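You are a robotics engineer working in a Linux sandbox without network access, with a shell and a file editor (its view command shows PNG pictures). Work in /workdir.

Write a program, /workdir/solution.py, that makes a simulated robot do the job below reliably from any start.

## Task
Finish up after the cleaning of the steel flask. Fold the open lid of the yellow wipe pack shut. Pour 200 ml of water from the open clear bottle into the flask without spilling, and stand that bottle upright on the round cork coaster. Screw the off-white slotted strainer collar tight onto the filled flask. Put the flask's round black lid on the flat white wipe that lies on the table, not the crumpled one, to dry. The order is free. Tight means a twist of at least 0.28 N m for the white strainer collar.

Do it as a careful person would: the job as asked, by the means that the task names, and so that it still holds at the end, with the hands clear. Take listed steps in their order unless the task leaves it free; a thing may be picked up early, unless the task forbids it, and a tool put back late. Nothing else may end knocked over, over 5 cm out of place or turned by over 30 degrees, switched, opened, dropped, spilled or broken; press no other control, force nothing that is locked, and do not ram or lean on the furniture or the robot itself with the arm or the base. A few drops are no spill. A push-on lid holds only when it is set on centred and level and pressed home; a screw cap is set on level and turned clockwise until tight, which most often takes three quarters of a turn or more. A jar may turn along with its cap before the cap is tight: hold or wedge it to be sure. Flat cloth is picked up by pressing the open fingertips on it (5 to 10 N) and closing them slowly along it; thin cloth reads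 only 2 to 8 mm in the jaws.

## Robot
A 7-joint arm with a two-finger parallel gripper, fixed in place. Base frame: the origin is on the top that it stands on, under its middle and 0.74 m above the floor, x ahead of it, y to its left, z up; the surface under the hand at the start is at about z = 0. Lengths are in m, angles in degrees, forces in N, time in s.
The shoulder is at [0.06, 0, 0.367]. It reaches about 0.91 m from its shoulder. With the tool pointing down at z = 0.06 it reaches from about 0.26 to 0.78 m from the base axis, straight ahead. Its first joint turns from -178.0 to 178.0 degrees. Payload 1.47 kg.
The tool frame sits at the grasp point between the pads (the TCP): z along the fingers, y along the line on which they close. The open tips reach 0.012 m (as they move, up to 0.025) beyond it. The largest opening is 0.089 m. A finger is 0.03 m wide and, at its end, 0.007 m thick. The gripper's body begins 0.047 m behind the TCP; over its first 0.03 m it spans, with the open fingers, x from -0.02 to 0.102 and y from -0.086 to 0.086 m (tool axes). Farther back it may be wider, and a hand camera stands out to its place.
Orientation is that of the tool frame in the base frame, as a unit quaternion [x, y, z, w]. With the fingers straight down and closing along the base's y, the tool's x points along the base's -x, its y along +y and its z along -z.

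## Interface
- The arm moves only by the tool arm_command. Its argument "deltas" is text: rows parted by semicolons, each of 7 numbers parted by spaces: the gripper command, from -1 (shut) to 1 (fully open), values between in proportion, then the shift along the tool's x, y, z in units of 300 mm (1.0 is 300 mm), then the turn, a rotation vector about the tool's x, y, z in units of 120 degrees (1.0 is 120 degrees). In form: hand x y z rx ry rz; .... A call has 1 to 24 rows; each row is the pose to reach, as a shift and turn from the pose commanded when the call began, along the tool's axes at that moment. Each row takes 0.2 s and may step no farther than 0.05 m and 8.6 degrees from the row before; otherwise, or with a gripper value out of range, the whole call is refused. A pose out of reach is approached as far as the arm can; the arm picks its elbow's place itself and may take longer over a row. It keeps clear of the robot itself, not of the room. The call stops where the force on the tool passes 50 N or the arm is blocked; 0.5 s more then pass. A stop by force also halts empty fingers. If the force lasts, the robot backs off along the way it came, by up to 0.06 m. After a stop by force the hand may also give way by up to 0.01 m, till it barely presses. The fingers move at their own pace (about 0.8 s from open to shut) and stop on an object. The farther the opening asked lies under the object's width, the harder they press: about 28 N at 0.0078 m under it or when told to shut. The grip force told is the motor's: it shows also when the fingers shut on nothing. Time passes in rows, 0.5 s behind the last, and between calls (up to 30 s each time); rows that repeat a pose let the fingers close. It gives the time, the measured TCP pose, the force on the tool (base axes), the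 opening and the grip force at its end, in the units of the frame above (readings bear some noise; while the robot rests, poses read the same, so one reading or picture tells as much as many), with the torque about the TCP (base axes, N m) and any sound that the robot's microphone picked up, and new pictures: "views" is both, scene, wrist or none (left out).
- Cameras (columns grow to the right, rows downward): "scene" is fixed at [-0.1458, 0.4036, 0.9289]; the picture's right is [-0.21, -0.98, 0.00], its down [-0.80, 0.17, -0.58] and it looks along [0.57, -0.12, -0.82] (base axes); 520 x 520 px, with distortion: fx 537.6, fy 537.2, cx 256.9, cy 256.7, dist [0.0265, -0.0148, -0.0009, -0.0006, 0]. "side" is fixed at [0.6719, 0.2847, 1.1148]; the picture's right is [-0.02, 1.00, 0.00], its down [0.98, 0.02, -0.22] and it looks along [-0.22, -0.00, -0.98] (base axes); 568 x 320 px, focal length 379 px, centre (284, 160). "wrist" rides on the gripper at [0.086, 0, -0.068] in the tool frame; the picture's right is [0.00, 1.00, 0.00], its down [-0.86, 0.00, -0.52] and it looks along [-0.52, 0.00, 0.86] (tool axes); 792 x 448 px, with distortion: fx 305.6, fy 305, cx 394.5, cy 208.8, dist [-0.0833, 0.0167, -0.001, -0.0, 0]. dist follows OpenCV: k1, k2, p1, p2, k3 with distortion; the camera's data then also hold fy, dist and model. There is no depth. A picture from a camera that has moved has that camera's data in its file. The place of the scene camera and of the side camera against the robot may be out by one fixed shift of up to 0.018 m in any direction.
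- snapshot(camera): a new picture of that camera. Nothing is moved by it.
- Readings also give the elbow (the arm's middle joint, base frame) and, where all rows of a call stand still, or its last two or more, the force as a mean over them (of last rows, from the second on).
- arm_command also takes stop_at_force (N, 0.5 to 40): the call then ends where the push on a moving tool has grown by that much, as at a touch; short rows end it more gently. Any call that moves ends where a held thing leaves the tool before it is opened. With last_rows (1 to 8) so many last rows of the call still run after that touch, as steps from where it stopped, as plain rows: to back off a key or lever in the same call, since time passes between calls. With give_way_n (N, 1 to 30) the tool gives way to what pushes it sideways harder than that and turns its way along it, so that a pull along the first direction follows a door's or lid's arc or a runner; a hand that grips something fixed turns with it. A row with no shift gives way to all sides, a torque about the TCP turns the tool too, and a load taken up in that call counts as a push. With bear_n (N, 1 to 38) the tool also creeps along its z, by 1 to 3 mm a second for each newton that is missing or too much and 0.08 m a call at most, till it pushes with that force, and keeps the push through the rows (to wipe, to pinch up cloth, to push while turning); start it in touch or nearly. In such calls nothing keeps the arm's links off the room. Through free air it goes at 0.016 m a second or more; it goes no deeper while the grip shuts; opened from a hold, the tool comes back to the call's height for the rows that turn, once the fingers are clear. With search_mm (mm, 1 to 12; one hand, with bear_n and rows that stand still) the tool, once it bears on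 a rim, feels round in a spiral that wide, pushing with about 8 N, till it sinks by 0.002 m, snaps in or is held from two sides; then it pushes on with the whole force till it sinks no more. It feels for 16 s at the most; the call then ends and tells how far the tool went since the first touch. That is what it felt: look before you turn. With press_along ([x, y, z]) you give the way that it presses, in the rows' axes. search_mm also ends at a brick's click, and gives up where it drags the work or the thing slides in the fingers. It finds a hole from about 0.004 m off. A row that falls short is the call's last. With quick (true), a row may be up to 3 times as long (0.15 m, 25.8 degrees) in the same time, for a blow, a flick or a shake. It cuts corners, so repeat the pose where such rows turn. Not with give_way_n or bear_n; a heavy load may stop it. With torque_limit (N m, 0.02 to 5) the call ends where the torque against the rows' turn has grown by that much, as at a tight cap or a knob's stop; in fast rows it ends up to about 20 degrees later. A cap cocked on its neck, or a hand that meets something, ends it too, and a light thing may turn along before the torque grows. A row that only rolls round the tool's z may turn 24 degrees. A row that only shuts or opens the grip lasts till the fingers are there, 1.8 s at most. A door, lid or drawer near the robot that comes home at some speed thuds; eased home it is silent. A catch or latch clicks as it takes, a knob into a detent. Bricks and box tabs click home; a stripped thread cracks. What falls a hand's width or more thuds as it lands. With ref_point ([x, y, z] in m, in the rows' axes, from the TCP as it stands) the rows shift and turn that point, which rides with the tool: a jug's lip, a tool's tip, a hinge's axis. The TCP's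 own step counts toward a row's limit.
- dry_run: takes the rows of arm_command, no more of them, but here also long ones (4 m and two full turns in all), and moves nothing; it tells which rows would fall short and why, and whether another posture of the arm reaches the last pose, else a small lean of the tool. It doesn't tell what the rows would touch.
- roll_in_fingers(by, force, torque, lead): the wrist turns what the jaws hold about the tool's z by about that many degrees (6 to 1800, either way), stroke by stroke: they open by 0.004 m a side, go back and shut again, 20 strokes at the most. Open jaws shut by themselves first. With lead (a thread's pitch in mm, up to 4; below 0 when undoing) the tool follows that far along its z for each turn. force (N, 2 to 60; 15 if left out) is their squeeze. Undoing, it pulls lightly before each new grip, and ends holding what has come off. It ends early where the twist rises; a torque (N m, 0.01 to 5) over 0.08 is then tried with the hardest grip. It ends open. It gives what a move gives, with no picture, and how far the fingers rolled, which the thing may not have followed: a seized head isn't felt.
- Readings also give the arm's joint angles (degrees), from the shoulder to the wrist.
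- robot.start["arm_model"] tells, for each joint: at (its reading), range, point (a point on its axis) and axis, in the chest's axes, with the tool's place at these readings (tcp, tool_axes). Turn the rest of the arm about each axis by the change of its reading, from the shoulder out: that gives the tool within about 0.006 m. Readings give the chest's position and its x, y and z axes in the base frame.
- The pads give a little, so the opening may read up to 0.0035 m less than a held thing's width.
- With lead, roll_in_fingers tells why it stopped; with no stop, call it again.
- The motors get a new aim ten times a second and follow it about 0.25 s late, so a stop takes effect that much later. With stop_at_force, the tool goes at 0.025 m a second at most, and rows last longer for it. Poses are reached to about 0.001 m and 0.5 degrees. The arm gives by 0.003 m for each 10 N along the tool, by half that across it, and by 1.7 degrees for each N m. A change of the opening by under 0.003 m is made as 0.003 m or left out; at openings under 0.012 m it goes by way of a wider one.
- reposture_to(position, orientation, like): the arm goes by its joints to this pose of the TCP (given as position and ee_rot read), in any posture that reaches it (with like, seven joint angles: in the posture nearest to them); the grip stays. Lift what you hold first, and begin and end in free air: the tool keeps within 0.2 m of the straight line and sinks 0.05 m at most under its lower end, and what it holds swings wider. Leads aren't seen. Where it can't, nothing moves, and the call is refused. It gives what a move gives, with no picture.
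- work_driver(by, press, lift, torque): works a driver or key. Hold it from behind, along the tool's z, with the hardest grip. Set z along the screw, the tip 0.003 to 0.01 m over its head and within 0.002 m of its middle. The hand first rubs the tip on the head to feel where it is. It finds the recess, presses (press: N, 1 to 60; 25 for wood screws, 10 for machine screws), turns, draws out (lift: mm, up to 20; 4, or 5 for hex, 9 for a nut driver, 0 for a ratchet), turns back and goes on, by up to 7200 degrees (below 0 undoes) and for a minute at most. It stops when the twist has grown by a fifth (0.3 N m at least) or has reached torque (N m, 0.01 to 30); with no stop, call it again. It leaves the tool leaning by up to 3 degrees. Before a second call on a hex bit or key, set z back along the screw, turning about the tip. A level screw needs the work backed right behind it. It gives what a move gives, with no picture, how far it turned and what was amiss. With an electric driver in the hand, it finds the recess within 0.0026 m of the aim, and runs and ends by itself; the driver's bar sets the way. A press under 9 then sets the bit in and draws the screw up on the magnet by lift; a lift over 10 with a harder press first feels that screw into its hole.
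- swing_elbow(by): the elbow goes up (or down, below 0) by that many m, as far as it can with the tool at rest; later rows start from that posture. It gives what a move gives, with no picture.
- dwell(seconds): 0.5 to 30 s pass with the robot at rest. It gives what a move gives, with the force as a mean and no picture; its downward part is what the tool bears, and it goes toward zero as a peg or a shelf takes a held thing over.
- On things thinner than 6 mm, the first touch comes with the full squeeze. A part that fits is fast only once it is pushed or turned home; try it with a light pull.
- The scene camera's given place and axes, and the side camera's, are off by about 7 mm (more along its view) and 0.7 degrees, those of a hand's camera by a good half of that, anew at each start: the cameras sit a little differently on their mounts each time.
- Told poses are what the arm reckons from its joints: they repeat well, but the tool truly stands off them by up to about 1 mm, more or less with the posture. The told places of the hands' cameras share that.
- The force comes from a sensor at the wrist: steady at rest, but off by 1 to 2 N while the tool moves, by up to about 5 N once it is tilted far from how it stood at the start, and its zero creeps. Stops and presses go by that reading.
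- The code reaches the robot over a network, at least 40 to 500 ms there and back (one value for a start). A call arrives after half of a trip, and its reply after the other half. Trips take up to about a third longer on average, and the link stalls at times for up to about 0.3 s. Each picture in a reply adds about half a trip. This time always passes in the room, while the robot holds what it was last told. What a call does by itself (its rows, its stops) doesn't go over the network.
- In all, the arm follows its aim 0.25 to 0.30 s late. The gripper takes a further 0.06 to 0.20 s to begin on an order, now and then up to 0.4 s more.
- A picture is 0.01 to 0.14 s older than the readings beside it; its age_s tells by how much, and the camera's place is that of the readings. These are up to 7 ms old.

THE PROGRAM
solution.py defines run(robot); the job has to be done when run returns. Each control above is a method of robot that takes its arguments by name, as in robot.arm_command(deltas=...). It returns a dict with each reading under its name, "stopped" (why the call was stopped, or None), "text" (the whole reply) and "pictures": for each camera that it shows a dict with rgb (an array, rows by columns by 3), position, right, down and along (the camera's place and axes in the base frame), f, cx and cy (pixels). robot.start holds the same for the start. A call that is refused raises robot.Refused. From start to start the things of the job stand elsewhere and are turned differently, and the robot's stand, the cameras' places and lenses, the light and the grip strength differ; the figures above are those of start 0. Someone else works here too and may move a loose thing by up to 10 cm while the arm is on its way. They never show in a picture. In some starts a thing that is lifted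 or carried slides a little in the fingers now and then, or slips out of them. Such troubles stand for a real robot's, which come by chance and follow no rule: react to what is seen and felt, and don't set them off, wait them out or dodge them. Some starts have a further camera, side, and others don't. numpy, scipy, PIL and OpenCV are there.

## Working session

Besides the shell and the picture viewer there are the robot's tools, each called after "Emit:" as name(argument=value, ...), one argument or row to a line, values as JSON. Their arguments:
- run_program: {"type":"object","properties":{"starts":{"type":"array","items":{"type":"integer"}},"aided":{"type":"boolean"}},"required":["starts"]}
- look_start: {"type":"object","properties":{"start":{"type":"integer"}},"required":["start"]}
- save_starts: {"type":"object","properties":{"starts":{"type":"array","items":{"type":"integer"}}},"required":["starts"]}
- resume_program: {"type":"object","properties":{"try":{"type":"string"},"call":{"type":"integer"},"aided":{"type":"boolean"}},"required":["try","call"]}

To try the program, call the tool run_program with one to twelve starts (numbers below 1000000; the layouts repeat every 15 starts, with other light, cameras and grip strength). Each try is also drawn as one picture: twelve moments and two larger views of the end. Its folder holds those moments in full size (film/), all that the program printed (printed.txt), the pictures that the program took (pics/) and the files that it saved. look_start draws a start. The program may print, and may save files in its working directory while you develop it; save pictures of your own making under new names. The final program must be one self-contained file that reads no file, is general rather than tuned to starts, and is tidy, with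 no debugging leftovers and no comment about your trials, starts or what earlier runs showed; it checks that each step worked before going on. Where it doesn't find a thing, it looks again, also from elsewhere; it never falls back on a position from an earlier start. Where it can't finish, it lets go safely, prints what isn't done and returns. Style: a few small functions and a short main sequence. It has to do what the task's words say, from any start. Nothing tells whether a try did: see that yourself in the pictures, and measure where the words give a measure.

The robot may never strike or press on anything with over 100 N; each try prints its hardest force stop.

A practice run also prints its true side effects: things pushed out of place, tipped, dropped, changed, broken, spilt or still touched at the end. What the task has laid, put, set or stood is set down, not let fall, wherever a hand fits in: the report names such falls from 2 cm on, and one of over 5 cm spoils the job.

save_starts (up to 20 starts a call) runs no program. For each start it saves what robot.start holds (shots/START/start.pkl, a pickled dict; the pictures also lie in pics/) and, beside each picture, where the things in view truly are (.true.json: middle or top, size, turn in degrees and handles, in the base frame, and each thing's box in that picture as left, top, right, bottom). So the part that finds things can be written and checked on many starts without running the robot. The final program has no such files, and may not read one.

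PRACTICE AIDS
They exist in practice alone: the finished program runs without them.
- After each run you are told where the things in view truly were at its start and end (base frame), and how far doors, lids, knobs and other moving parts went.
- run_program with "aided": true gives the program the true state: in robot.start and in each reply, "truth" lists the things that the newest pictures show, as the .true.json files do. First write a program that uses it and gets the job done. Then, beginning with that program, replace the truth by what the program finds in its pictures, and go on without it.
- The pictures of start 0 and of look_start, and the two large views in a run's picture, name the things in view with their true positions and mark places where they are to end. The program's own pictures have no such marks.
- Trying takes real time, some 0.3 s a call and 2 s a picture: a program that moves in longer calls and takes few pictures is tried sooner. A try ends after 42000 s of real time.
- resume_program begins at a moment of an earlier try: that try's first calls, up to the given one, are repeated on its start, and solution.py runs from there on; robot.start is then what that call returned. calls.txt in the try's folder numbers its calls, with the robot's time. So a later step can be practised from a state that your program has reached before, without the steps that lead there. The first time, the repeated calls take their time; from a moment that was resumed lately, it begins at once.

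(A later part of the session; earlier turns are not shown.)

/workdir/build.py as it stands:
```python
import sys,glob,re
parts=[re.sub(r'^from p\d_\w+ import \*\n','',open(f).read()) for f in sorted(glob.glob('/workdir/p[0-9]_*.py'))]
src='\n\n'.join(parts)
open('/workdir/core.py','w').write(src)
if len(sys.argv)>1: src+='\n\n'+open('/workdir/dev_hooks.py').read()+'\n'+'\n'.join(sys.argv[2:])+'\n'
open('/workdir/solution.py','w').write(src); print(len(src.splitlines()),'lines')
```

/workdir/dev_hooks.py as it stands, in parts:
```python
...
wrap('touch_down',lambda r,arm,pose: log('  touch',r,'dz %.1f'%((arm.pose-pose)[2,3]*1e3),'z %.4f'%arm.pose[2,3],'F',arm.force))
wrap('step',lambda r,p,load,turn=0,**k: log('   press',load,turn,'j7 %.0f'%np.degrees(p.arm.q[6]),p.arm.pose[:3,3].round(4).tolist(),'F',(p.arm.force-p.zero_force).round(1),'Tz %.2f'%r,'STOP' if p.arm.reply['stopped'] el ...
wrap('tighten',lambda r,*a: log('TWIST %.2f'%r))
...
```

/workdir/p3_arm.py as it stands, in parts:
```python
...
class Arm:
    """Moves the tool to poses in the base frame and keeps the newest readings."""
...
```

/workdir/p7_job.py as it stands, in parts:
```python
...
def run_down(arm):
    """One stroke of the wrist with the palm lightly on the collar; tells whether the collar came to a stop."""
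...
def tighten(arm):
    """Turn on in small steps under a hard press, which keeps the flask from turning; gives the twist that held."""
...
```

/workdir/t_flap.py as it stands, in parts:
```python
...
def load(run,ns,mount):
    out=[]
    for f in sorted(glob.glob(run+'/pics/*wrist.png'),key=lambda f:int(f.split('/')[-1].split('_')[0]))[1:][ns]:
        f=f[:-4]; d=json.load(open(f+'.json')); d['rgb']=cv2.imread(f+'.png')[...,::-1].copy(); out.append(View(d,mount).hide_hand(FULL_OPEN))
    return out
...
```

View /workdir/runs/032_start106/film.png

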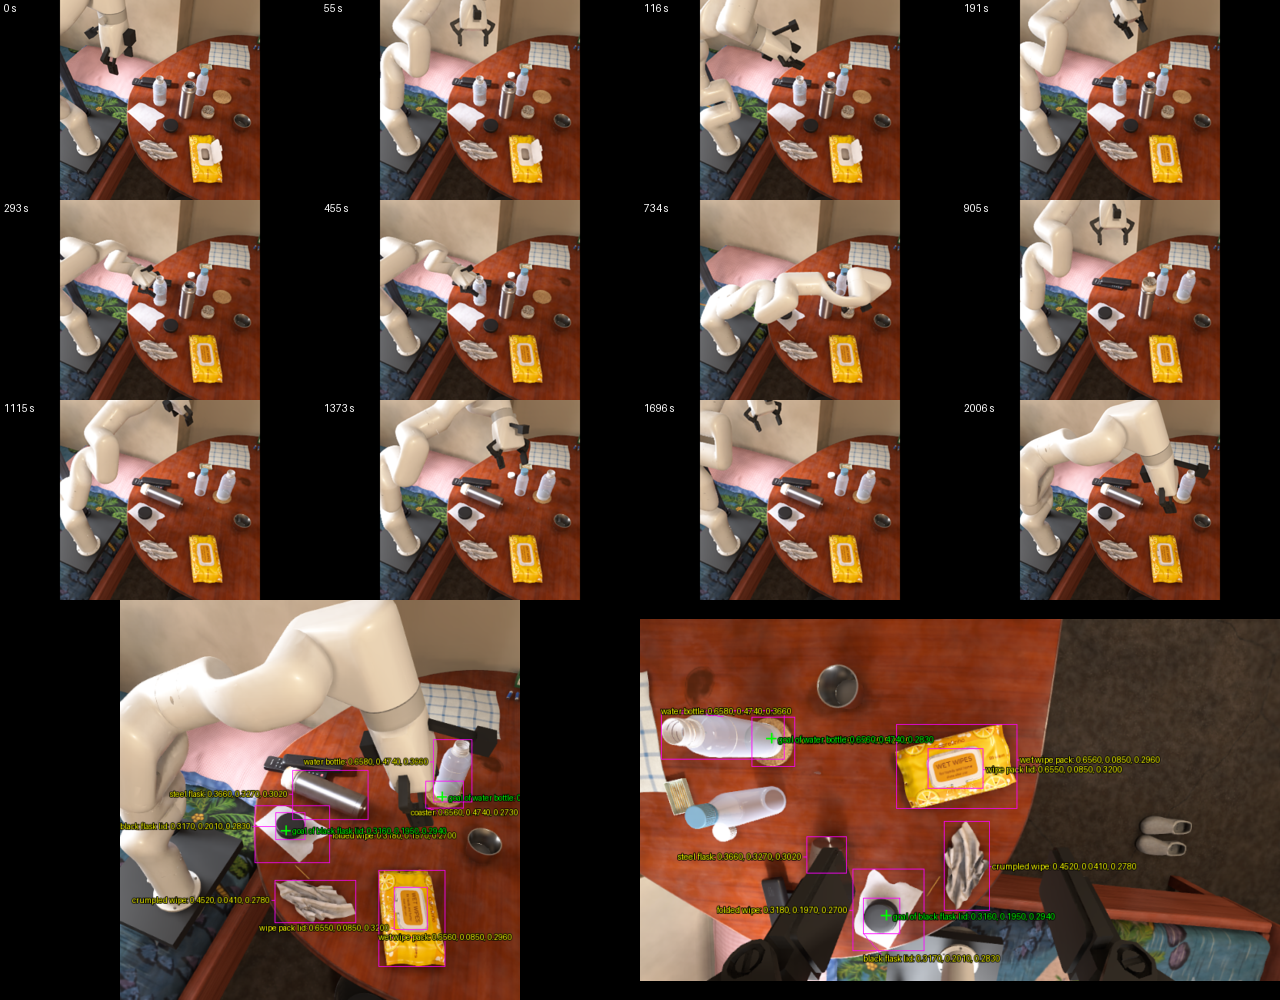

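```bash
cd /workdir && awk '$1>=594 && $1<=655 {printf "%s:%.1f%s ", $1,$2-p,($4=="arm_command"?"":substr($4,1,2))} {p=$2}' runs/032_start106/calls.txt; echo; head -3 runs/032_start106/calls.txt | cut -c1-200; ls -a runs/032_start106 | tr '\n' ' '; echo; sed -n '/STEP screw/,/TWIST/p' runs/031_start91/log.txt | cut -c1-125 | head -60
```

```text
594:0.1sn 595:7.1re 596:2.0re 597:1.8 598:1.2 599:1.1dw 600:0.1sn 601:3.1 602:2.5 603:1.6dw 604:2.0 605:1.4 606:1.4 607:2.4 608:1.7 609:2.4 610:1.6 611:2.0 612:1.6 613:1.7 614:1.6 615:1.6 616:1.6 617:1.6 618:1.7 619:1.4 620:1.4 621:1.1 622:3.8 623:1.6dw 624:2.0 625:1.4 626:1.4 627:1.4 628:2.5 629:2.4 630:1.6 631:1.6 632:2.0 633:2.0 634:1.7 635:1.6 636:1.6 637:1.6 638:2.4 639:1.6 640:1.5 641:1.4 642:1.4 643:1.0 644:3.7 645:1.5dw 646:2.7 647:1.0 648:1.0 649:1.0 650:1.6dw 651:1.2 652:2.7 653:2.3re 654:2.0re 655:1.9re 
1 1.4 s swing_elbow
2 3.7 s reposture_to
3 5.7 s reposture_to
. .. calls.txt film film.png pics printed.txt solution.py 
  802 #511 STEP screw the collar tight
  811 #513 plan n 450 cost 0.9 pitch 90  q [ 34.   8.   0.  62.  -2. 103.  16.] real 3807
  815 #517   find closed flask 1 reach 0.008 score 0.45 [0.502 0.286 0.27 ] d [-0.8 -0.5  0. ]
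  824 #521   touch True dz 2.7 z 0.4629 F [-0.2 -0.5  0.4]
  825 #522    press 18.0 0 j7 -149 [0.5014, 0.286, 0.4629] F [ 2.2  0.5 10.8] Tz 0.01 
  827 #523    press 18.0 0 j7 -149 [0.501, 0.2857, 0.463] F [ 2.4  0.6 17. ] Tz 0.01 
  829 #524    press 18.0 24.0 j7 -125 [0.501, 0.2857, 0.4627] F [ 2.   1.1 18.3] Tz 0.03 
  831 #525    press 18.0 24.0 j7 -102 [0.5015, 0.2858, 0.4624] F [ 2.2  1.1 17. ] Tz 0.00 
  834 #526    press 18.0 24.0 j7 -78 [0.5017, 0.286, 0.4621] F [ 3.   0.8 18.2] Tz 0.03 
  835 #527    press 18.0 24.0 j7 -54 [0.5025, 0.2864, 0.4616] F [ 2.3  1.5 17. ] Tz 0.03 
  837 #528    press 18.0 24.0 j7 -30 [0.5024, 0.2862, 0.4613] F [ 3.   1.1 17.2] Tz 0.04 
  839 #529    press 18.0 24.0 j7 -6 [0.5029, 0.286, 0.461] F [ 2.7  1.1 18.3] Tz 0.04 
  840 #530    press 18.0 24.0 j7 18 [0.503, 0.2858, 0.4607] F [ 2.5  1.  17.2] Tz 0.03 
  842 #531    press 18.0 24.0 j7 41 [0.5035, 0.286, 0.4601] F [ 2.9  1.3 17.1] Tz 0.05 
  844 #532    press 18.0 24.0 j7 65 [0.5038, 0.286, 0.4598] F [ 1.  -1.2 18.5] Tz 0.05 
  846 #533    press 18.0 24.0 j7 89 [0.5038, 0.2861, 0.4597] F [-0.5 -0.8 17.3] Tz 0.04 
  847 #534    press 18.0 24.0 j7 113 [0.5037, 0.286, 0.4594] F [ 0.8  0.9 17.3] Tz 0.03 
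  849 #535    press 18.0 24.0 j7 137 [0.5035, 0.2861, 0.4592] F [-0.9 -0.1 17.1] Tz 0.00 
  851 #536    press 0.0 0 j7 137 [0.5046, 0.2868, 0.4595] F [-1.  -0.4  7.8] Tz 0.00 
  852 #537    press 0.0 0 j7 137 [0.5048, 0.2876, 0.4599] F [-0.2 -0.6  1. ] Tz -0.01 
  860 #541   touch True dz 3.3 z 0.4595 F [ 0.2 -0.8  0.4]
  862 #542    press 18.0 0 j7 -147 [0.5044, 0.2876, 0.4593] F [2.1 1.3 9.8] Tz -0.01 
  863 #543    press 18.0 0 j7 -147 [0.5044, 0.2872, 0.4593] F [ 2.8  1.7 16.9] Tz 0.00 
  865 #544    press 18.0 0 j7 -147 [0.5042, 0.287, 0.4592] F [ 2.8  1.6 18.5] Tz 0.00 
  866 #545    press 18.0 0 j7 -147 [0.5051, 0.2874, 0.4591] F [ 2.4  1.4 18.3] Tz 0.01 
  868 #546    press 18.0 0 j7 -147 [0.5051, 0.2874, 0.4591] F [ 2.4  1.4 18.2] Tz 0.00 
  869 #547    press 18.0 0 j7 -147 [0.5055, 0.2879, 0.4592] F [ 2.   1.1 18.1] Tz 0.00 
  871 #548    press 18.0 24.0 j7 -124 [0.5059, 0.287, 0.4587] F [ 0.5 -1.8 16.9] Tz 0.04 
  873 #549    press 18.0 24.0 j7 -100 [0.5056, 0.2858, 0.4586] F [ 0.4 -2.2 18.2] Tz 0.04 
  875 #550    press 18.0 24.0 j7 -76 [0.5051, 0.2858, 0.4583] F [-1.9 -2.7 17.3] Tz 0.00 
  877 #551    press 18.0 24.0 j7 -52 [0.5043, 0.287, 0.458] F [-2.7 -1.  17.6] Tz 0.03 
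  880 #552    press 18.0 24.0 j7 -29 [0.5034, 0.2868, 0.4579] F [-1.6  0.7 17.3] Tz 0.02 
  882 #553    press 18.0 24.0 j7 -4 [0.5026, 0.2871, 0.4574] F [-2.6  0.6 17.1] Tz 0.03 
  884 #554    press 18.0 24.0 j7 19 [0.502, 0.2879, 0.4572] F [-2.7  0.7 18.2] Tz 0.04 
  886 #555    press 18.0 24.0 j7 43 [0.5022, 0.2884, 0.4569] F [-0.9  2.4 16.7] Tz 0.04 
  888 #556    press 18.0 24.0 j7 67 [0.5031, 0.288, 0.4566] F [ 0.9  2.1 18.1] Tz 0.02 
  890 #557    press 18.0 24.0 j7 91 [0.5037, 0.2873, 0.4563] F [ 2.2  0.9 18. ] Tz 0.03 
  891 #558   reply None stopped in row 3: the torque grew by the amount asked; the commanded pose is now the measured one F [
  891 #558    press 18.0 24.0 j7 104 [0.5037, 0.2869, 0.4563] F [-0.2 -0.8  0.6] Tz 0.02 STOP
  898 #562   touch True dz 3.6 z 0.4564 F [ 0.2 -0.6  0.5]
  899 #563    press 42.0 0 j7 1 [0.503, 0.2874, 0.4565] F [ 1.1  0.7 10.4] Tz 0.00 
  900 #564    press 42.0 0 j7 1 [0.5021, 0.2864, 0.4566] F [ 1.9  1.2 20.9] Tz -0.01 
  902 #565    press 42.0 0 j7 1 [0.5013, 0.2863, 0.4566] F [ 2.6  1.1 31.4] Tz 0.01 
  903 #566    press 42.0 0 j7 1 [0.501, 0.2861, 0.4566] F [ 3.3  1.8 41.2] Tz 0.01 
  905 #567    press 42.0 0 j7 1 [0.5016, 0.2864, 0.4564] F [ 3.9  2.4 41.2] Tz -0.01 
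  906 #568    press 42.0 0 j7 1 [0.5023, 0.2869, 0.4564] F [ 4.1  2.6 42.4] Tz -0.01 
  908 #569    press 42.0 0 j7 1 [0.5032, 0.2874, 0.456] F [ 4.2  2.5 41.1] Tz 0.00 
  909 #570    press 42.0 0 j7 1 [0.5035, 0.2875, 0.456] F [ 4.5  1.8 42.6] Tz 0.01 
  910 #571    press 42.0 0 j7 1 [0.5035, 0.2875, 0.456] F [ 0.3  0.1 41.5] Tz -0.01 
  912 #572    press 42.0 2.0 j7 3 [0.5036, 0.2876, 0.4559] F [ 0.4 -0.2 42.8] Tz 0.19 
  913 #573    press 42.0 2.0 j7 5 [0.5036, 0.2876, 0.4559] F [-0.3 -0.3 41.4] Tz 0.24 
  915 #574    press 42.0 2.0 j7 7 [0.5037, 0.2875, 0.4563] F [ 0.6  0.1 41.6] Tz 0.28 
  916 #575    press 42.0 2.0 j7 8 [0.5037, 0.2876, 0.4563] F [-0.6 -0.4 42.8] Tz 0.31 
  918 #576    press 42.0 2.0 j7 10 [0.5038, 0.2876, 0.4563] F [ 0.8  0.4 41.6] Tz 0.35 
  919 #577    press 42.0 2.0 j7 12 [0.5039, 0.2877, 0.4562] F [ 0.2  0.2 41.5] Tz 0.40 
  920 #578    press 0.0 0 j7 13 [0.5038, 0.2878, 0.4563] F [-2.  -1.  32.5] Tz 0.25 
  922 #579    press 0.0 0 j7 13 [0.5055, 0.2884, 0.4562] F [-2.4 -0.6 21.9] Tz 0.06 
  923 #580    press 0.0 0 j7 13 [0.5064, 0.289, 0.4563] F [-1.4  0.3 11.8] Tz 0.02 
  925 #581    press 0.0 0 j7 13 [0.5071, 0.2892, 0.4566] F [-0.7 -0.1  2.8] Tz 0.01 
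  926 #582    press 0.0 0 j7 13 [0.508, 0.2901, 0.4569] F [-0.5 -0.2  0.8] Tz 0.00 
```

```bash
cd /workdir && cat mont.py | head -20; python3 mont.py v/m.png 2 0.8 runs/032_start106/pics/{566,626,654,715}_wrist.png
```

```text
import sys, numpy as np
from PIL import Image
def mont(files,out,cols=2,scale=1.0):
    ims=[Image.open(f).convert('RGB') if isinstance(f,str) else Image.fromarray(f) for f in files]
    ims=[i.resize((int(i.width*scale),int(i.height*scale)),Image.LANCZOS) for i in ims]
    w=max(i.width for i in ims);h=max(i.height for i in ims)
    M=Image.new('RGB',(w*cols,h*((len(ims)+cols-1)//cols)))
    for k,i in enumerate(ims): M.paste(i,(k%cols*w,k//cols*h))
    M.save(out)
if __name__=='__main__':
    mont(sys.argv[4:],sys.argv[1],int(sys.argv[2]),float(sys.argv[3]))
```

```bash
cd /workdir && cat > dev_res.py <<'E'
def run(robot):
    if 'arm_model' not in robot.start: robot.start['arm_model']=pickle.load(open('/workdir/shots/1/start.pkl','rb'))['arm_model']
    arm=Arm(robot)
    try:
        for _ in range(4):
            if run_down(arm): break
        print('twist',tighten(arm))
    except Trouble as e: print(e)
E
sed -i "s/'Tz %.2f'%r,'STOP'/'T',(p.arm.torque-p.zero_torque).round(2),'tilt',(np.degrees(p.arm.pose[:2,2])).round(1),'STOP'/" dev_hooks.py
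python3 build.py dev "$(cat dev_res.py)"; sed -n 596,604p runs/032_start106/calls.txt
```

```text
1500 lines
596 939.7 s reposture_to
597 941.5 s arm_command
598 942.7 s arm_command
599 943.8 s dwell
600 943.9 s snapshot
601 947.0 s arm_command
602 949.5 s arm_command
603 951.1 s dwell
604 953.1 s arm_command
```

Emit:
resume_program(
  try="032_start106",
  call=601,
)

```text
start 106: the program ran to its end; ended at 1062 s after 67 calls; force stops 0; side effects: none; picture: runs/033_start106/film.png
truly, at the start (base frame, m): wipe pack lid middle [0.693, 0.1, 0.345], turned to 115.0 degrees (shut 0.0, open 150.0); water bottle middle [0.353, 0.308, 0.36], turned 17.0 degrees; steel flask middle [0.504, 0.287, 0.377], turned 118.0 degrees; coaster middle [0.656, 0.474, 0.273], turned 71.0 degrees; black flask lid middle [0.465, 0.18, 0.283], turned -158.0 degrees; folded wipe middle [0.316, 0.196, 0.271], its own corners [[0.252, 0.261, 0.27], [0.414, 0.228, 0.27], [0.392, 0.17, 0.27], [0.256, 0.255, 0.271]], 63% lying open; used toothpick middle [0.398, 0.097, 0.271], turned -24.0 degrees; crumpled wipe middle [0.452, 0.041, 0.278], its own corners [[0.386, 0.018, 0.275], [0.471, -0.01, 0.28], [0.53, 0.063, 0.279], [0.369, 0.056, 0.273]], 51% lying open
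truly, at the end (base frame, m): wipe pack lid middle [0.655, 0.085, 0.32], turned to -0.0 degrees (shut 0.0, open 150.0); water bottle middle [0.658, 0.473, 0.366], turned 89.0 degrees; steel flask middle [0.499, 0.285, 0.377], turned -12.0 degrees; coaster middle [0.656, 0.474, 0.273], turned 71.0 degrees; black flask lid middle [0.317, 0.203, 0.283], turned -175.0 degrees; folded wipe middle [0.317, 0.195, 0.271], its own corners [[0.253, 0.259, 0.27], [0.415, 0.228, 0.27], [0.394, 0.169, 0.27], [0.258, 0.254, 0.271]], 63% lying open; white strainer collar middle [0.499, 0.285, 0.484], turned -66.0 degrees; blue bottle cap middle [0.534, 0.461, 0.429], turned 0.0 degrees; frosted bottle middle [0.534, 0.461, 0.352], turned 0.0 degrees; flat remote power key middle [0.323, 0.398, 0.284], slid to -0.0 (shut 0.0, open 0.001); used toothpick middle [0.398, 0.097, 0.271], turned -24.0 degrees; flat remote number three key middle [0.309, 0.396, 0.284], slid to -0.0 (shut 0.0, open 0.001); flat remote number six key middle [0.297, 0.395, 0.284], slid to -0.0 (shut 0.0, open 0.001); fresh wipe middle [0.652, 0.084, 0.294], its own corners [[0.599, 0.138, 0.293], [0.651, 0.008, 0.293], [0.687, 0.022, 0.294], [0.634, 0.152, 0.294]], 43% lying open; flat remote number nine key middle [0.285, 0.393, 0.284], slid to -0.0 (shut 0.0, open 0.001); wet wipe pack middle [0.655, 0.085, 0.296], turned -68.0 degrees
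truly, parts that move: wipe pack lid turns from 0 (shut) to 150 (open) degrees: 115 at the start, -0 to 115 on the way, -0 at the end; flat remote power key slides from 0 (shut) to 1 (open) mm: -0 at the start, -0 to -0 on the way, -0 at the end; flat remote number three key slides from 0 (shut) to 1 (open) mm: -0 at the start, -0 to -0 on the way, -0 at the end; flat remote number six key slides from 0 (shut) to 1 (open) mm: -0 at the start, -0 to -0 on the way, -0 at the end; flat remote number nine key slides from 0 (shut) to 1 (open) mm: -0 at the start, -0 to -0 on the way, -0 at the end; flat remote brighter key slides from 0 (shut) to 1 (open) mm: -0 at the start, -0 to -0 on the way, -0 at the end; flat remote channel up key slides from 0 (shut) to 1 (open) mm: -0 at the start, -0 to -0 on the way, -0 at the end; flat remote channel down key slides from 0 (shut) to 1 (open) mm: -0 at the start, -0 to -0 on the way, -0 at the end
twist 0.37666666666666665
```

```bash
cd /workdir
cat runs/033_start106/log.txt | cut -c1-150
```

```text
  956 #4   touch True dz 0.6 z 0.4610 F [0.2 0.6 0.6]
  958 #5    press 18.0 0 j7 -149 [0.4949, 0.2833, 0.4611] F [ 0.7  0.4 10.8] T [-0.13  0.15  0.01] tilt [0.5 0.2] 
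  959 #6    press 18.0 0 j7 -149 [0.4945, 0.283, 0.4612] F [ 0.6  0.7 17.6] T [-0.18  0.27  0.01] tilt [0.7 0.4] 
  960 #7    press 18.0 0 j7 -149 [0.4945, 0.2832, 0.4611] F [ 1.4  0.7 17.2] T [-0.11  0.08  0.01] tilt [0.5 0.2] 
  963 #8    press 18.0 24.0 j7 -125 [0.4954, 0.2833, 0.461] F [ 1.8  0.9 18.1] T [0.01 0.1  0.03] tilt [0.7 0.1] 
  965 #9    press 18.0 24.0 j7 -101 [0.4962, 0.2825, 0.4609] F [ 2.2 -0.6 17.8] T [-0.02 -0.02  0.06] tilt [1.  0.2] 
  967 #10    press 18.0 24.0 j7 -77 [0.4963, 0.2811, 0.4606] F [ 2.5 -1.4 16.9] T [-0.03 -0.02  0.04] tilt [1. 0.] 
  969 #11    press 18.0 24.0 j7 -53 [0.497, 0.2813, 0.4607] F [ 3.3 -1.6 17.9] T [-0.12 -0.14  0.06] tilt [ 1.  -0.3] 
  971 #12    press 18.0 24.0 j7 -30 [0.4977, 0.28, 0.4607] F [ 3.9 -2.1 17.7] T [-0.17 -0.15  0.05] tilt [ 1.2 -0.4] 
  973 #13    press 18.0 24.0 j7 -5 [0.4982, 0.2793, 0.4606] F [ 3.3 -2.6 18.2] T [-0.22 -0.04  0.06] tilt [ 1.4 -0.7] 
  974 #14    press 18.0 24.0 j7 18 [0.4985, 0.279, 0.4607] F [ 2.2 -3.4 18.4] T [-0.22  0.01  0.05] tilt [ 1.2 -0.5] 
  976 #15    press 18.0 24.0 j7 42 [0.4991, 0.2784, 0.4604] F [ 1.6 -3.8 18.7] T [-0.19  0.03  0.05] tilt [ 1.  -1.1] 
  978 #16    press 18.0 24.0 j7 66 [0.4988, 0.2776, 0.4602] F [ 0.6 -3.9 17.7] T [-0.21  0.07  0.05] tilt [ 0.8 -1.2] 
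  980 #17    press 18.0 24.0 j7 90 [0.4985, 0.2769, 0.4598] F [-0.8 -3.9 17.8] T [-0.13  0.14  0.05] tilt [ 0.8 -1.4] 
  981 #18    press 18.0 24.0 j7 114 [0.4977, 0.2767, 0.4596] F [-1.3 -3.7 17.9] T [-0.11  0.11  0.04] tilt [ 0.6 -1.3] 
  983 #19    press 18.0 24.0 j7 137 [0.4973, 0.2767, 0.4592] F [-1.8 -3.4 16.9] T [-0.1   0.16  0.03] tilt [ 0.3 -1.1] 
  984 #20    press 0.0 0 j7 137 [0.4982, 0.2774, 0.4593] F [-1.2 -1.6  7.2] T [-0.01  0.01  0.03] tilt [-0.2 -1.3] 
  986 #21    press 0.0 0 j7 137 [0.4989, 0.2783, 0.4595] F [-0.6 -0.6  1. ] T [ 0.04 -0.1   0.  ] tilt [-0.5 -1.4] 
  994 #25   touch True dz 1.8 z 0.4585 F [-0.2  0.   0.8]
  996 #26    press 18.0 0 j7 -147 [0.4975, 0.2787, 0.4583] F [ 1.6  2.1 10.4] T [ 0.13 -0.03 -0.01] tilt [ 0.  -1.1] 
  997 #27    press 18.0 0 j7 -147 [0.4973, 0.2792, 0.4581] F [ 2.3  2.8 16.9] T [ 0.23  0.09 -0.05] tilt [ 0.4 -0.7] 
  999 #28    press 18.0 0 j7 -147 [0.4976, 0.2795, 0.458] F [ 2.6  2.4 18.3] T [ 0.26  0.2  -0.03] tilt [ 0.5 -0.3] 
 1000 #29    press 18.0 0 j7 -148 [0.4982, 0.2798, 0.4578] F [ 2.4  2.4 17.4] T [ 0.18  0.13 -0.03] tilt [ 0.1 -0.2] 
 1002 #30    press 18.0 0 j7 -147 [0.4985, 0.28, 0.4577] F [ 2.2  1.7 18.5] T [ 0.24  0.23 -0.04] tilt [ 0.1 -0.1] 
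 1003 #31    press 18.0 0 j7 -148 [0.4985, 0.28, 0.4577] F [ 1.9  1.8 17.2] T [ 0.    0.13 -0.01] tilt [0. 0.] 
 1004 #32    press 18.0 0 j7 -148 [0.4985, 0.28, 0.4577] F [ 1.6  1.4 18.7] T [-0.02  0.15  0.  ] tilt [0. 0.] 
 1007 #33    press 18.0 24.0 j7 -124 [0.4997, 0.2789, 0.4574] F [ 1.2 -1.7 17.2] T [ 0.17 -0.06  0.02] tilt [-0.1 -0.1] 
 1009 #34    press 18.0 24.0 j7 -100 [0.4997, 0.278, 0.4573] F [-0.6 -3.2 18.7] T [-0.01 -0.02  0.01] tilt [-0.1  0. ] 
 1011 #35    press 18.0 24.0 j7 -77 [0.4987, 0.2778, 0.4571] F [-1.4 -3.1 17.6] T [-0.01  0.04  0.01] tilt [-0.2 -0.1] 
 1014 #36    press 18.0 24.0 j7 -53 [0.4984, 0.2773, 0.457] F [-1.3 -3.2 17.8] T [-0.01  0.    0.02] tilt [-0.5 -0.3] 
 1016 #37    press 18.0 24.0 j7 -29 [0.498, 0.2775, 0.457] F [-3.  -2.1 18.2] T [0.02 0.09 0.03] tilt [-0.8 -0.1] 
 1018 #38    press 18.0 24.0 j7 -5 [0.4958, 0.2796, 0.4568] F [-3.4  1.4 17.8] T [0.23 0.09 0.04] tilt [-0.8  0.1] 
 1020 #39    press 18.0 24.0 j7 19 [0.4983, 0.2795, 0.4565] F [ 2.5  3.2 16.5] T [ 0.14 -0.19  0.02] tilt [-0.1  0.5] 
 1023 #40    press 18.0 24.0 j7 42 [0.4973, 0.2784, 0.4563] F [-2.7 -1.3 18.8] T [-0.02 -0.13  0.04] tilt [-0.1  0.1] 
 1024 #41   reply None stopped in row 3: the torque grew by the amount asked; the commanded pose is now the measured one F [1.  0.3 0.8] w 0.089 
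 1024 #41    press 18.0 24.0 j7 48 [0.4971, 0.2785, 0.4563] F [0.7 0.1 0.8] T [0.01 0.01 0.02] tilt [0.  0.1] STOP
 1030 #45   touch True dz 3.8 z 0.4566 F [0.6 0.7 0.6]
 1031 #46    press 42.0 0 j7 0 [0.4966, 0.2777, 0.4564] F [ 1.5  0.3 10.4] T [0.03 0.06 0.  ] tilt [0.4 0.2] 
 1032 #47    press 42.0 0 j7 0 [0.4957, 0.2772, 0.4565] F [ 2.2  0.2 21.4] T [-0.09  0.21  0.02] tilt [0.8 0.4] 
 1034 #48    press 42.0 0 j7 0 [0.4952, 0.2768, 0.4565] F [ 2.7  1.1 32.1] T [-0.18  0.34  0.01] tilt [0.9 0.6] 
 1035 #49    press 42.0 0 j7 0 [0.4948, 0.2765, 0.4565] F [ 2.8  1.  40.8] T [-0.24  0.32  0.03] tilt [1.1 0.8] 
 1037 #50    press 42.0 0 j7 0 [0.4953, 0.2765, 0.4564] F [ 2.5  1.1 42.4] T [-0.27  0.37  0.01] tilt [1.  0.8] 
 1038 #51    press 42.0 0 j7 0 [0.4961, 0.2771, 0.4565] F [ 3.4  1.5 42. ] T [-0.15  0.29  0.01] tilt [0.7 0.4] 
 1040 #52    press 42.0 0 j7 0 [0.4967, 0.2774, 0.4562] F [ 3.8  1.5 41.8] T [-0.16  0.26  0.01] tilt [0.3 0.5] 
 1041 #53    press 42.0 0 j7 0 [0.4968, 0.2777, 0.4561] F [ 4.4  2.4 41.8] T [-0.04  0.29  0.  ] tilt [0.3 0.3] 
 1042 #54    press 42.0 0 j7 0 [0.4975, 0.2779, 0.456] F [ 2.9  1.8 42.3] T [-0.11  0.35 -0.01] tilt [0.2 0.2] 
 1044 #55    press 42.0 0 j7 0 [0.4975, 0.2779, 0.456] F [ 0.3  0.2 41.3] T [-0.13  0.04  0.  ] tilt [0.  0.3] 
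 1045 #56    press 42.0 2.0 j7 2 [0.4973, 0.2781, 0.456] F [-0.5 -1.3 42.3] T [0.09 0.06 0.23] tilt [0.1 0.1] 
 1047 #57    press 42.0 2.0 j7 4 [0.4972, 0.2783, 0.456] F [-1.5 -1.7 42.4] T [ 0.06 -0.19  0.31] tilt [0.1 0.1] 
 1048 #58    press 42.0 2.0 j7 6 [0.497, 0.2781, 0.456] F [ 2.6  1.4 41.1] T [0.04 0.13 0.28] tilt [-0.   0.1] 
 1049 #59    press 42.0 0 j7 6 [0.497, 0.2782, 0.456] F [-0.1 -0.8 42.6] T [-0.09  0.04  0.26] tilt [0.1 0.1] 
 1051 #60    press 42.0 2.0 j7 7 [0.497, 0.2785, 0.4563] F [-1.4 -0.3 42.2] T [-0.09 -0.17  0.37] tilt [0.1 0.1] 
 1052 #61    press 42.0 2.0 j7 10 [0.4969, 0.2786, 0.4563] F [-0.3  0.4 42.1] T [-0.12 -0.02  0.35] tilt [0.1 0.1] 
 1054 #62    press 42.0 2.0 j7 12 [0.4967, 0.2787, 0.4562] F [-0.2 -0.2 42.4] T [0.06 0.14 0.41] tilt [0.2 0. ] 
 1055 #63    press 0.0 0 j7 12 [0.4969, 0.279, 0.4564] F [-4.3 -1.8 31.7] T [ 0.29 -0.2   0.12] tilt [-0.1 -0. ] 
 1057 #64    press 0.0 0 j7 12 [0.4977, 0.2796, 0.4562] F [-2.2 -1.3 20.9] T [ 0.12 -0.31  0.06] tilt [-0.5 -0.1] 
 1058 #65    press 0.0 0 j7 12 [0.4993, 0.2799, 0.4568] F [-1.  -0.5 10.4] T [ 0.08 -0.25  0.  ] tilt [-1.  -0.3] 
 1060 #66    press 0.0 0 j7 12 [0.5008, 0.2798, 0.4571] F [-0.8 -0.1  2.3] T [ 0.11 -0.1   0.03] tilt [-1.8 -0.6] 
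 1061 #67    press 0.0 0 j7 12 [0.5008, 0.2799, 0.4573] F [-0.8 -0.2  0.7] T [ 0.04 -0.1   0.02] tilt [-1.9 -0.7] 
 1062 #68 TWIST 0.38
```

```bash
cd /workdir && ls && wc -l p*.py && cat build.py && cat dev_res.py
```

```text
__pycache__
base.py
build.py
core.py
data.py
dev_exp.py
dev_hooks.py
dev_res.py
devtools.py
fitik.py
handview.py
kin.py
lint.py
liq.py
lv.py
lv_data.py
mont.py
old
old_see.py
ortho.py
p1_motion.py
p2_plan.py
p3_arm.py
p4_see.py
p5_find.py
p6_moves.py
p7_job.py
pics
plate.py
plot.py
replay.py
runs
shots
showlog.py
solution.py
spheres.py
start0
t_bundle.py
t_bundle2.py
t_cal.py
t_cal2.py
t_cf.py
t_close.py
t_cov.py
t_cp.py
t_dbg.py
t_f.py
t_final.py
t_first.py
t_flap.py
t_geo.py
t_h.py
t_h2.py
t_held.py
t_j.py
t_l.py
t_lay.py
t_lid.py
t_m.py
t_mask.py
t_moved.py
t_o.py
t_pc.py
t_plan.py
t_pp.py
t_prof.py
t_r.py
t_replay.py
t_riv.py
t_sc.py
t_sl.py
t_table.py
t_wipe.py
t_wipe2.py
truth.py
v
  152 p1_motion.py
  188 p2_plan.py
   93 p3_arm.py
  173 p4_see.py
  243 p5_find.py
  170 p6_moves.py
  387 p7_job.py
   12 plate.py
   18 plot.py
 1436 total
import sys,glob,re
parts=[re.sub(r'^from p\d_\w+ import \*\n','',open(f).read()) for f in sorted(glob.glob('/workdir/p[0-9]_*.py'))]
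src='\n\n'.join(parts)
open('/workdir/core.py','w').write(src)
if len(sys.argv)>1: src+='\n\n'+open('/workdir/dev_hooks.py').read()+'\n'+'\n'.join(sys.argv[2:])+'\n'
open('/workdir/solution.py','w').write(src); print(len(src.splitlines()),'lines')
def run(robot):
    if 'arm_model' not in robot.start: robot.start['arm_model']=pickle.load(open('/workdir/shots/1/start.pkl','rb'))['arm_model']
    arm=Arm(robot)
    try:
        for _ in range(4):
            if run_down(arm): break
        print('twist',tighten(arm))
    except Trouble as e: print(e)
```

```bash
cd /workdir && cat p1_*.py
```

```text
"""Finish up after the cleaning of the steel flask.

The hand's camera surveys the table before each step. Moves are chosen from many random candidates that are checked
against a model of the arm and of what stands on the table. The water is dosed by the bottle's weight and tilt, and
the collar is turned by the palm, whose push keeps the flask from turning along.
"""
from collections import namedtuple
from contextlib import suppress
from copy import copy
from itertools import combinations, product

import cv2
import numpy as np
from scipy import ndimage
from scipy.optimize import least_squares
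from scipy.signal import fftconvolve
from scipy.spatial.transform import Rotation

X, Y, Z = np.eye(3)
FULL_OPEN = 0.0888
RNG = np.random.default_rng(1)


class Trouble(Exception):
    """A step did not go as planned."""


# ---------------------------------------------------------------- poses (4 x 4, in batches)

def shift(x=0.0, y=0.0, z=0.0):
    x, y, z = np.broadcast_arrays(x, y, z)
    pose = np.tile(np.eye(4), x.shape + (1, 1))
    pose[..., :3, 3] = np.stack([x, y, z], -1)
    return pose


def spin(axis, degrees):
    vector = np.asarray(axis) * np.radians(degrees)[..., None]
    pose = np.tile(np.eye(4), vector.shape[:-1] + (1, 1))
    pose[..., :3, :3] = Rotation.from_rotvec(vector.reshape(-1, 3)).as_matrix().reshape(vector.shape + (3,))
    return pose


def aim(heading, pitch, roll=0.0):
    """The fingers point along heading, pitch degrees below level; roll 0 has the camera on top."""
    return spin(Z, heading) @ spin(Y, 90.0 + pitch) @ spin(Z, 180.0 + roll)


def gap(a, b):
    """Shift and rotation vector (degrees) from pose a to pose b, in the base's axes."""
    turn = b[..., :3, :3] @ np.swapaxes(a[..., :3, :3], -1, -2)
    return b[..., :3, 3] - a[..., :3, 3], Rotation.from_matrix(turn).as_rotvec(degrees=True)


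def between(a, b, share):
    move, turn = gap(a, b)
    pose = spin(turn, share) @ a
    pose[..., :3, 3] = a[..., :3, 3] + move * share
    return pose


def steps_between(a, b, length, angle):
    move, turn = gap(a, b)
    longest = max(np.linalg.norm(move, axis=-1).max() / length, np.linalg.norm(turn, axis=-1).max() / angle)
    return max(1, int(np.ceil(longest)))


def apply(pose, points):
    return points @ np.swapaxes(pose[..., :3, :3], -1, -2) + pose[..., None, :3, 3]


def bearing(point):
    """The direction from the arm's first joint to a point."""
    return np.degrees(np.arctan2(point[..., 1], point[..., 0] - 0.06))


# ---------------------------------------------------------------- the arm's model

def hand_balls(width):
    """Balls (x, y, z, radius; tool frame) that cover the hand; the first twelve are the fingers."""
    tip = finger_tip(width)
    fingers = [(x, width / 2 + 0.0035, tip - back, 0.0065) for x in (-0.009, 0.009) for back in (0.0065, 0.02)]
    fingers += [(0, width / 2 + 0.008, tip - 0.04, 0.016), (0, width / 2 + 0.022, -0.06, 0.021)]
    sides = [(0, 0.032, -0.07, 0.027), (0, 0.024, -0.11, 0.04), (0, 0.05, -0.147, 0.017)]
    middle = [(0, 0, -0.07, 0.026), (0.086, 0, -0.072, 0.024), (0.055, 0, -0.095, 0.015),
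              (-0.034, 0, -0.085, 0.034), (0, 0, -0.15, 0.046), (0, 0, -0.19, 0.047), (0, 0, -0.24, 0.052)]
    mirror = np.array([1, -1, 1, 1])
    return np.vstack([fingers, fingers * mirror, sides, sides * mirror, middle])


def finger_tip(width):
    """How far the fingertips reach beyond the TCP at this opening."""
    return 0.025 - 0.013 * (width / FULL_OPEN) ** 2


class Model:
    """Kinematics of the arm, for many postures at once."""

    def __init__(self, start):
        model, chest = start["arm_model"], np.array(start["chest position"])
        self.at = np.radians(model["at"])
        self.limits = np.radians(np.clip(model["range"], [[-168]] * 3 + [[8], [-168], [-85], [-168]],
                                         [[168], [112], [168], [168], [168], [140], [168]]))
        self.points = np.array(model["point"]) + chest
        self.axes = np.array(model["axis"]) / np.linalg.norm(model["axis"], axis=1, keepdims=True)
        self.tool = shift(*(np.array(model["tcp"]) + chest))
        self.tool[:3, :3] = Rotation.from_matrix(np.transpose(model["tool_axes"])).as_matrix()

    def forward(self, q):
        """The tool's pose, and a point on each joint's axis and that axis."""
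        pose, points, axes = np.tile(np.eye(4), (len(q), 1, 1)), [], []
        for point, axis, angle in zip(self.points, self.axes, np.degrees(q - self.at).T):
            points.append(pose[:, :3, :3] @ point + pose[:, :3, 3])
            axes.append(pose[:, :3, :3] @ axis)
            pose = pose @ (shift(*point) @ spin(axis, angle) @ shift(*-point))
        return pose @ self.tool, np.stack(points, 1), np.stack(axes, 1)

    def track(self, q, goal, rounds=2, pull=0.0):
        """Least joint motion toward goal, as the arm does it; pull draws the elbow upright."""
        for _ in range(rounds):
            pose, points, axes = self.forward(q)
            move, turn = gap(pose, goal)
            jac = np.concatenate([np.cross(axes, pose[:, None, :3, 3] - points), 0.3 * axes], 2)
            wish = -pull * q * np.eye(7)[2]
            error = np.hstack([move, 0.3 * np.radians(turn)]) - np.einsum("nji,nj->ni", jac, wish)
            effort = np.linalg.solve(np.swapaxes(jac, 1, 2) @ jac + 1e-4 * np.eye(6), error[..., None])
            step = (jac @ effort)[..., 0] + wish
            step /= np.maximum(1.0, np.abs(step).max(1, keepdims=True) / 0.4)
            q = np.clip(q + step, *self.limits.T)
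        return q

    def postures(self, goal):
        """For each goal, one posture that may reach it, with the elbow about upright."""
        q = np.tile(np.radians([0.0, 10, 0, 100, 0, 50, 0]), (len(goal), 1))
        q[:, 0] = np.radians(bearing(goal[:, :3, 3]))
        q[:, 4] = RNG.choice([0, 0, -1.3, 1.3, -2.5, 2.5], len(goal))
        q[:, 6] = RNG.choice([0, 0, -1.5, 1.5, -2.5, 2.5], len(goal))
        return self.track(self.track(q, goal, 22, pull=0.3), goal, 5)

    def balls(self, q, width):
        """The tool's pose, and centres and radii of balls that cover the hand and the arm."""
        pose, points, axes = self.forward(q)
        hand = hand_balls(width)
        wrist, elbow, shoulder = points[:, 5], points[:, 3], points[:, 1]
        links = [(wrist + side * axes[:, 5], 0.052) for side in (-0.025, 0.025)]
        links += [(wrist - back * axes[:, 4], 0.055) for back in (0.06, 0.12, 0.18, 0.24, 0.3)]
        links += [(wrist - back * axes[:, 4] - 0.05 * axes[:, 5], 0.042) for back in (0.0, 0.06, 0.12)]
        links += [(wrist - 0.28 * axes[:, 4] - 0.07 * axes[:, 3], 0.05)]
        links += [(elbow + side * axes[:, 3], 0.065) for side in (0.0, -0.06)]
        links += [(shoulder + 0.17 * axes[:, 2], 0.07)]
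        centres = np.concatenate([apply(pose, hand[:, :3]), np.stack([c for c, _ in links], 1)], 1)
        return pose, centres, np.append(hand[:, 3], [radius for _, radius in links])
```

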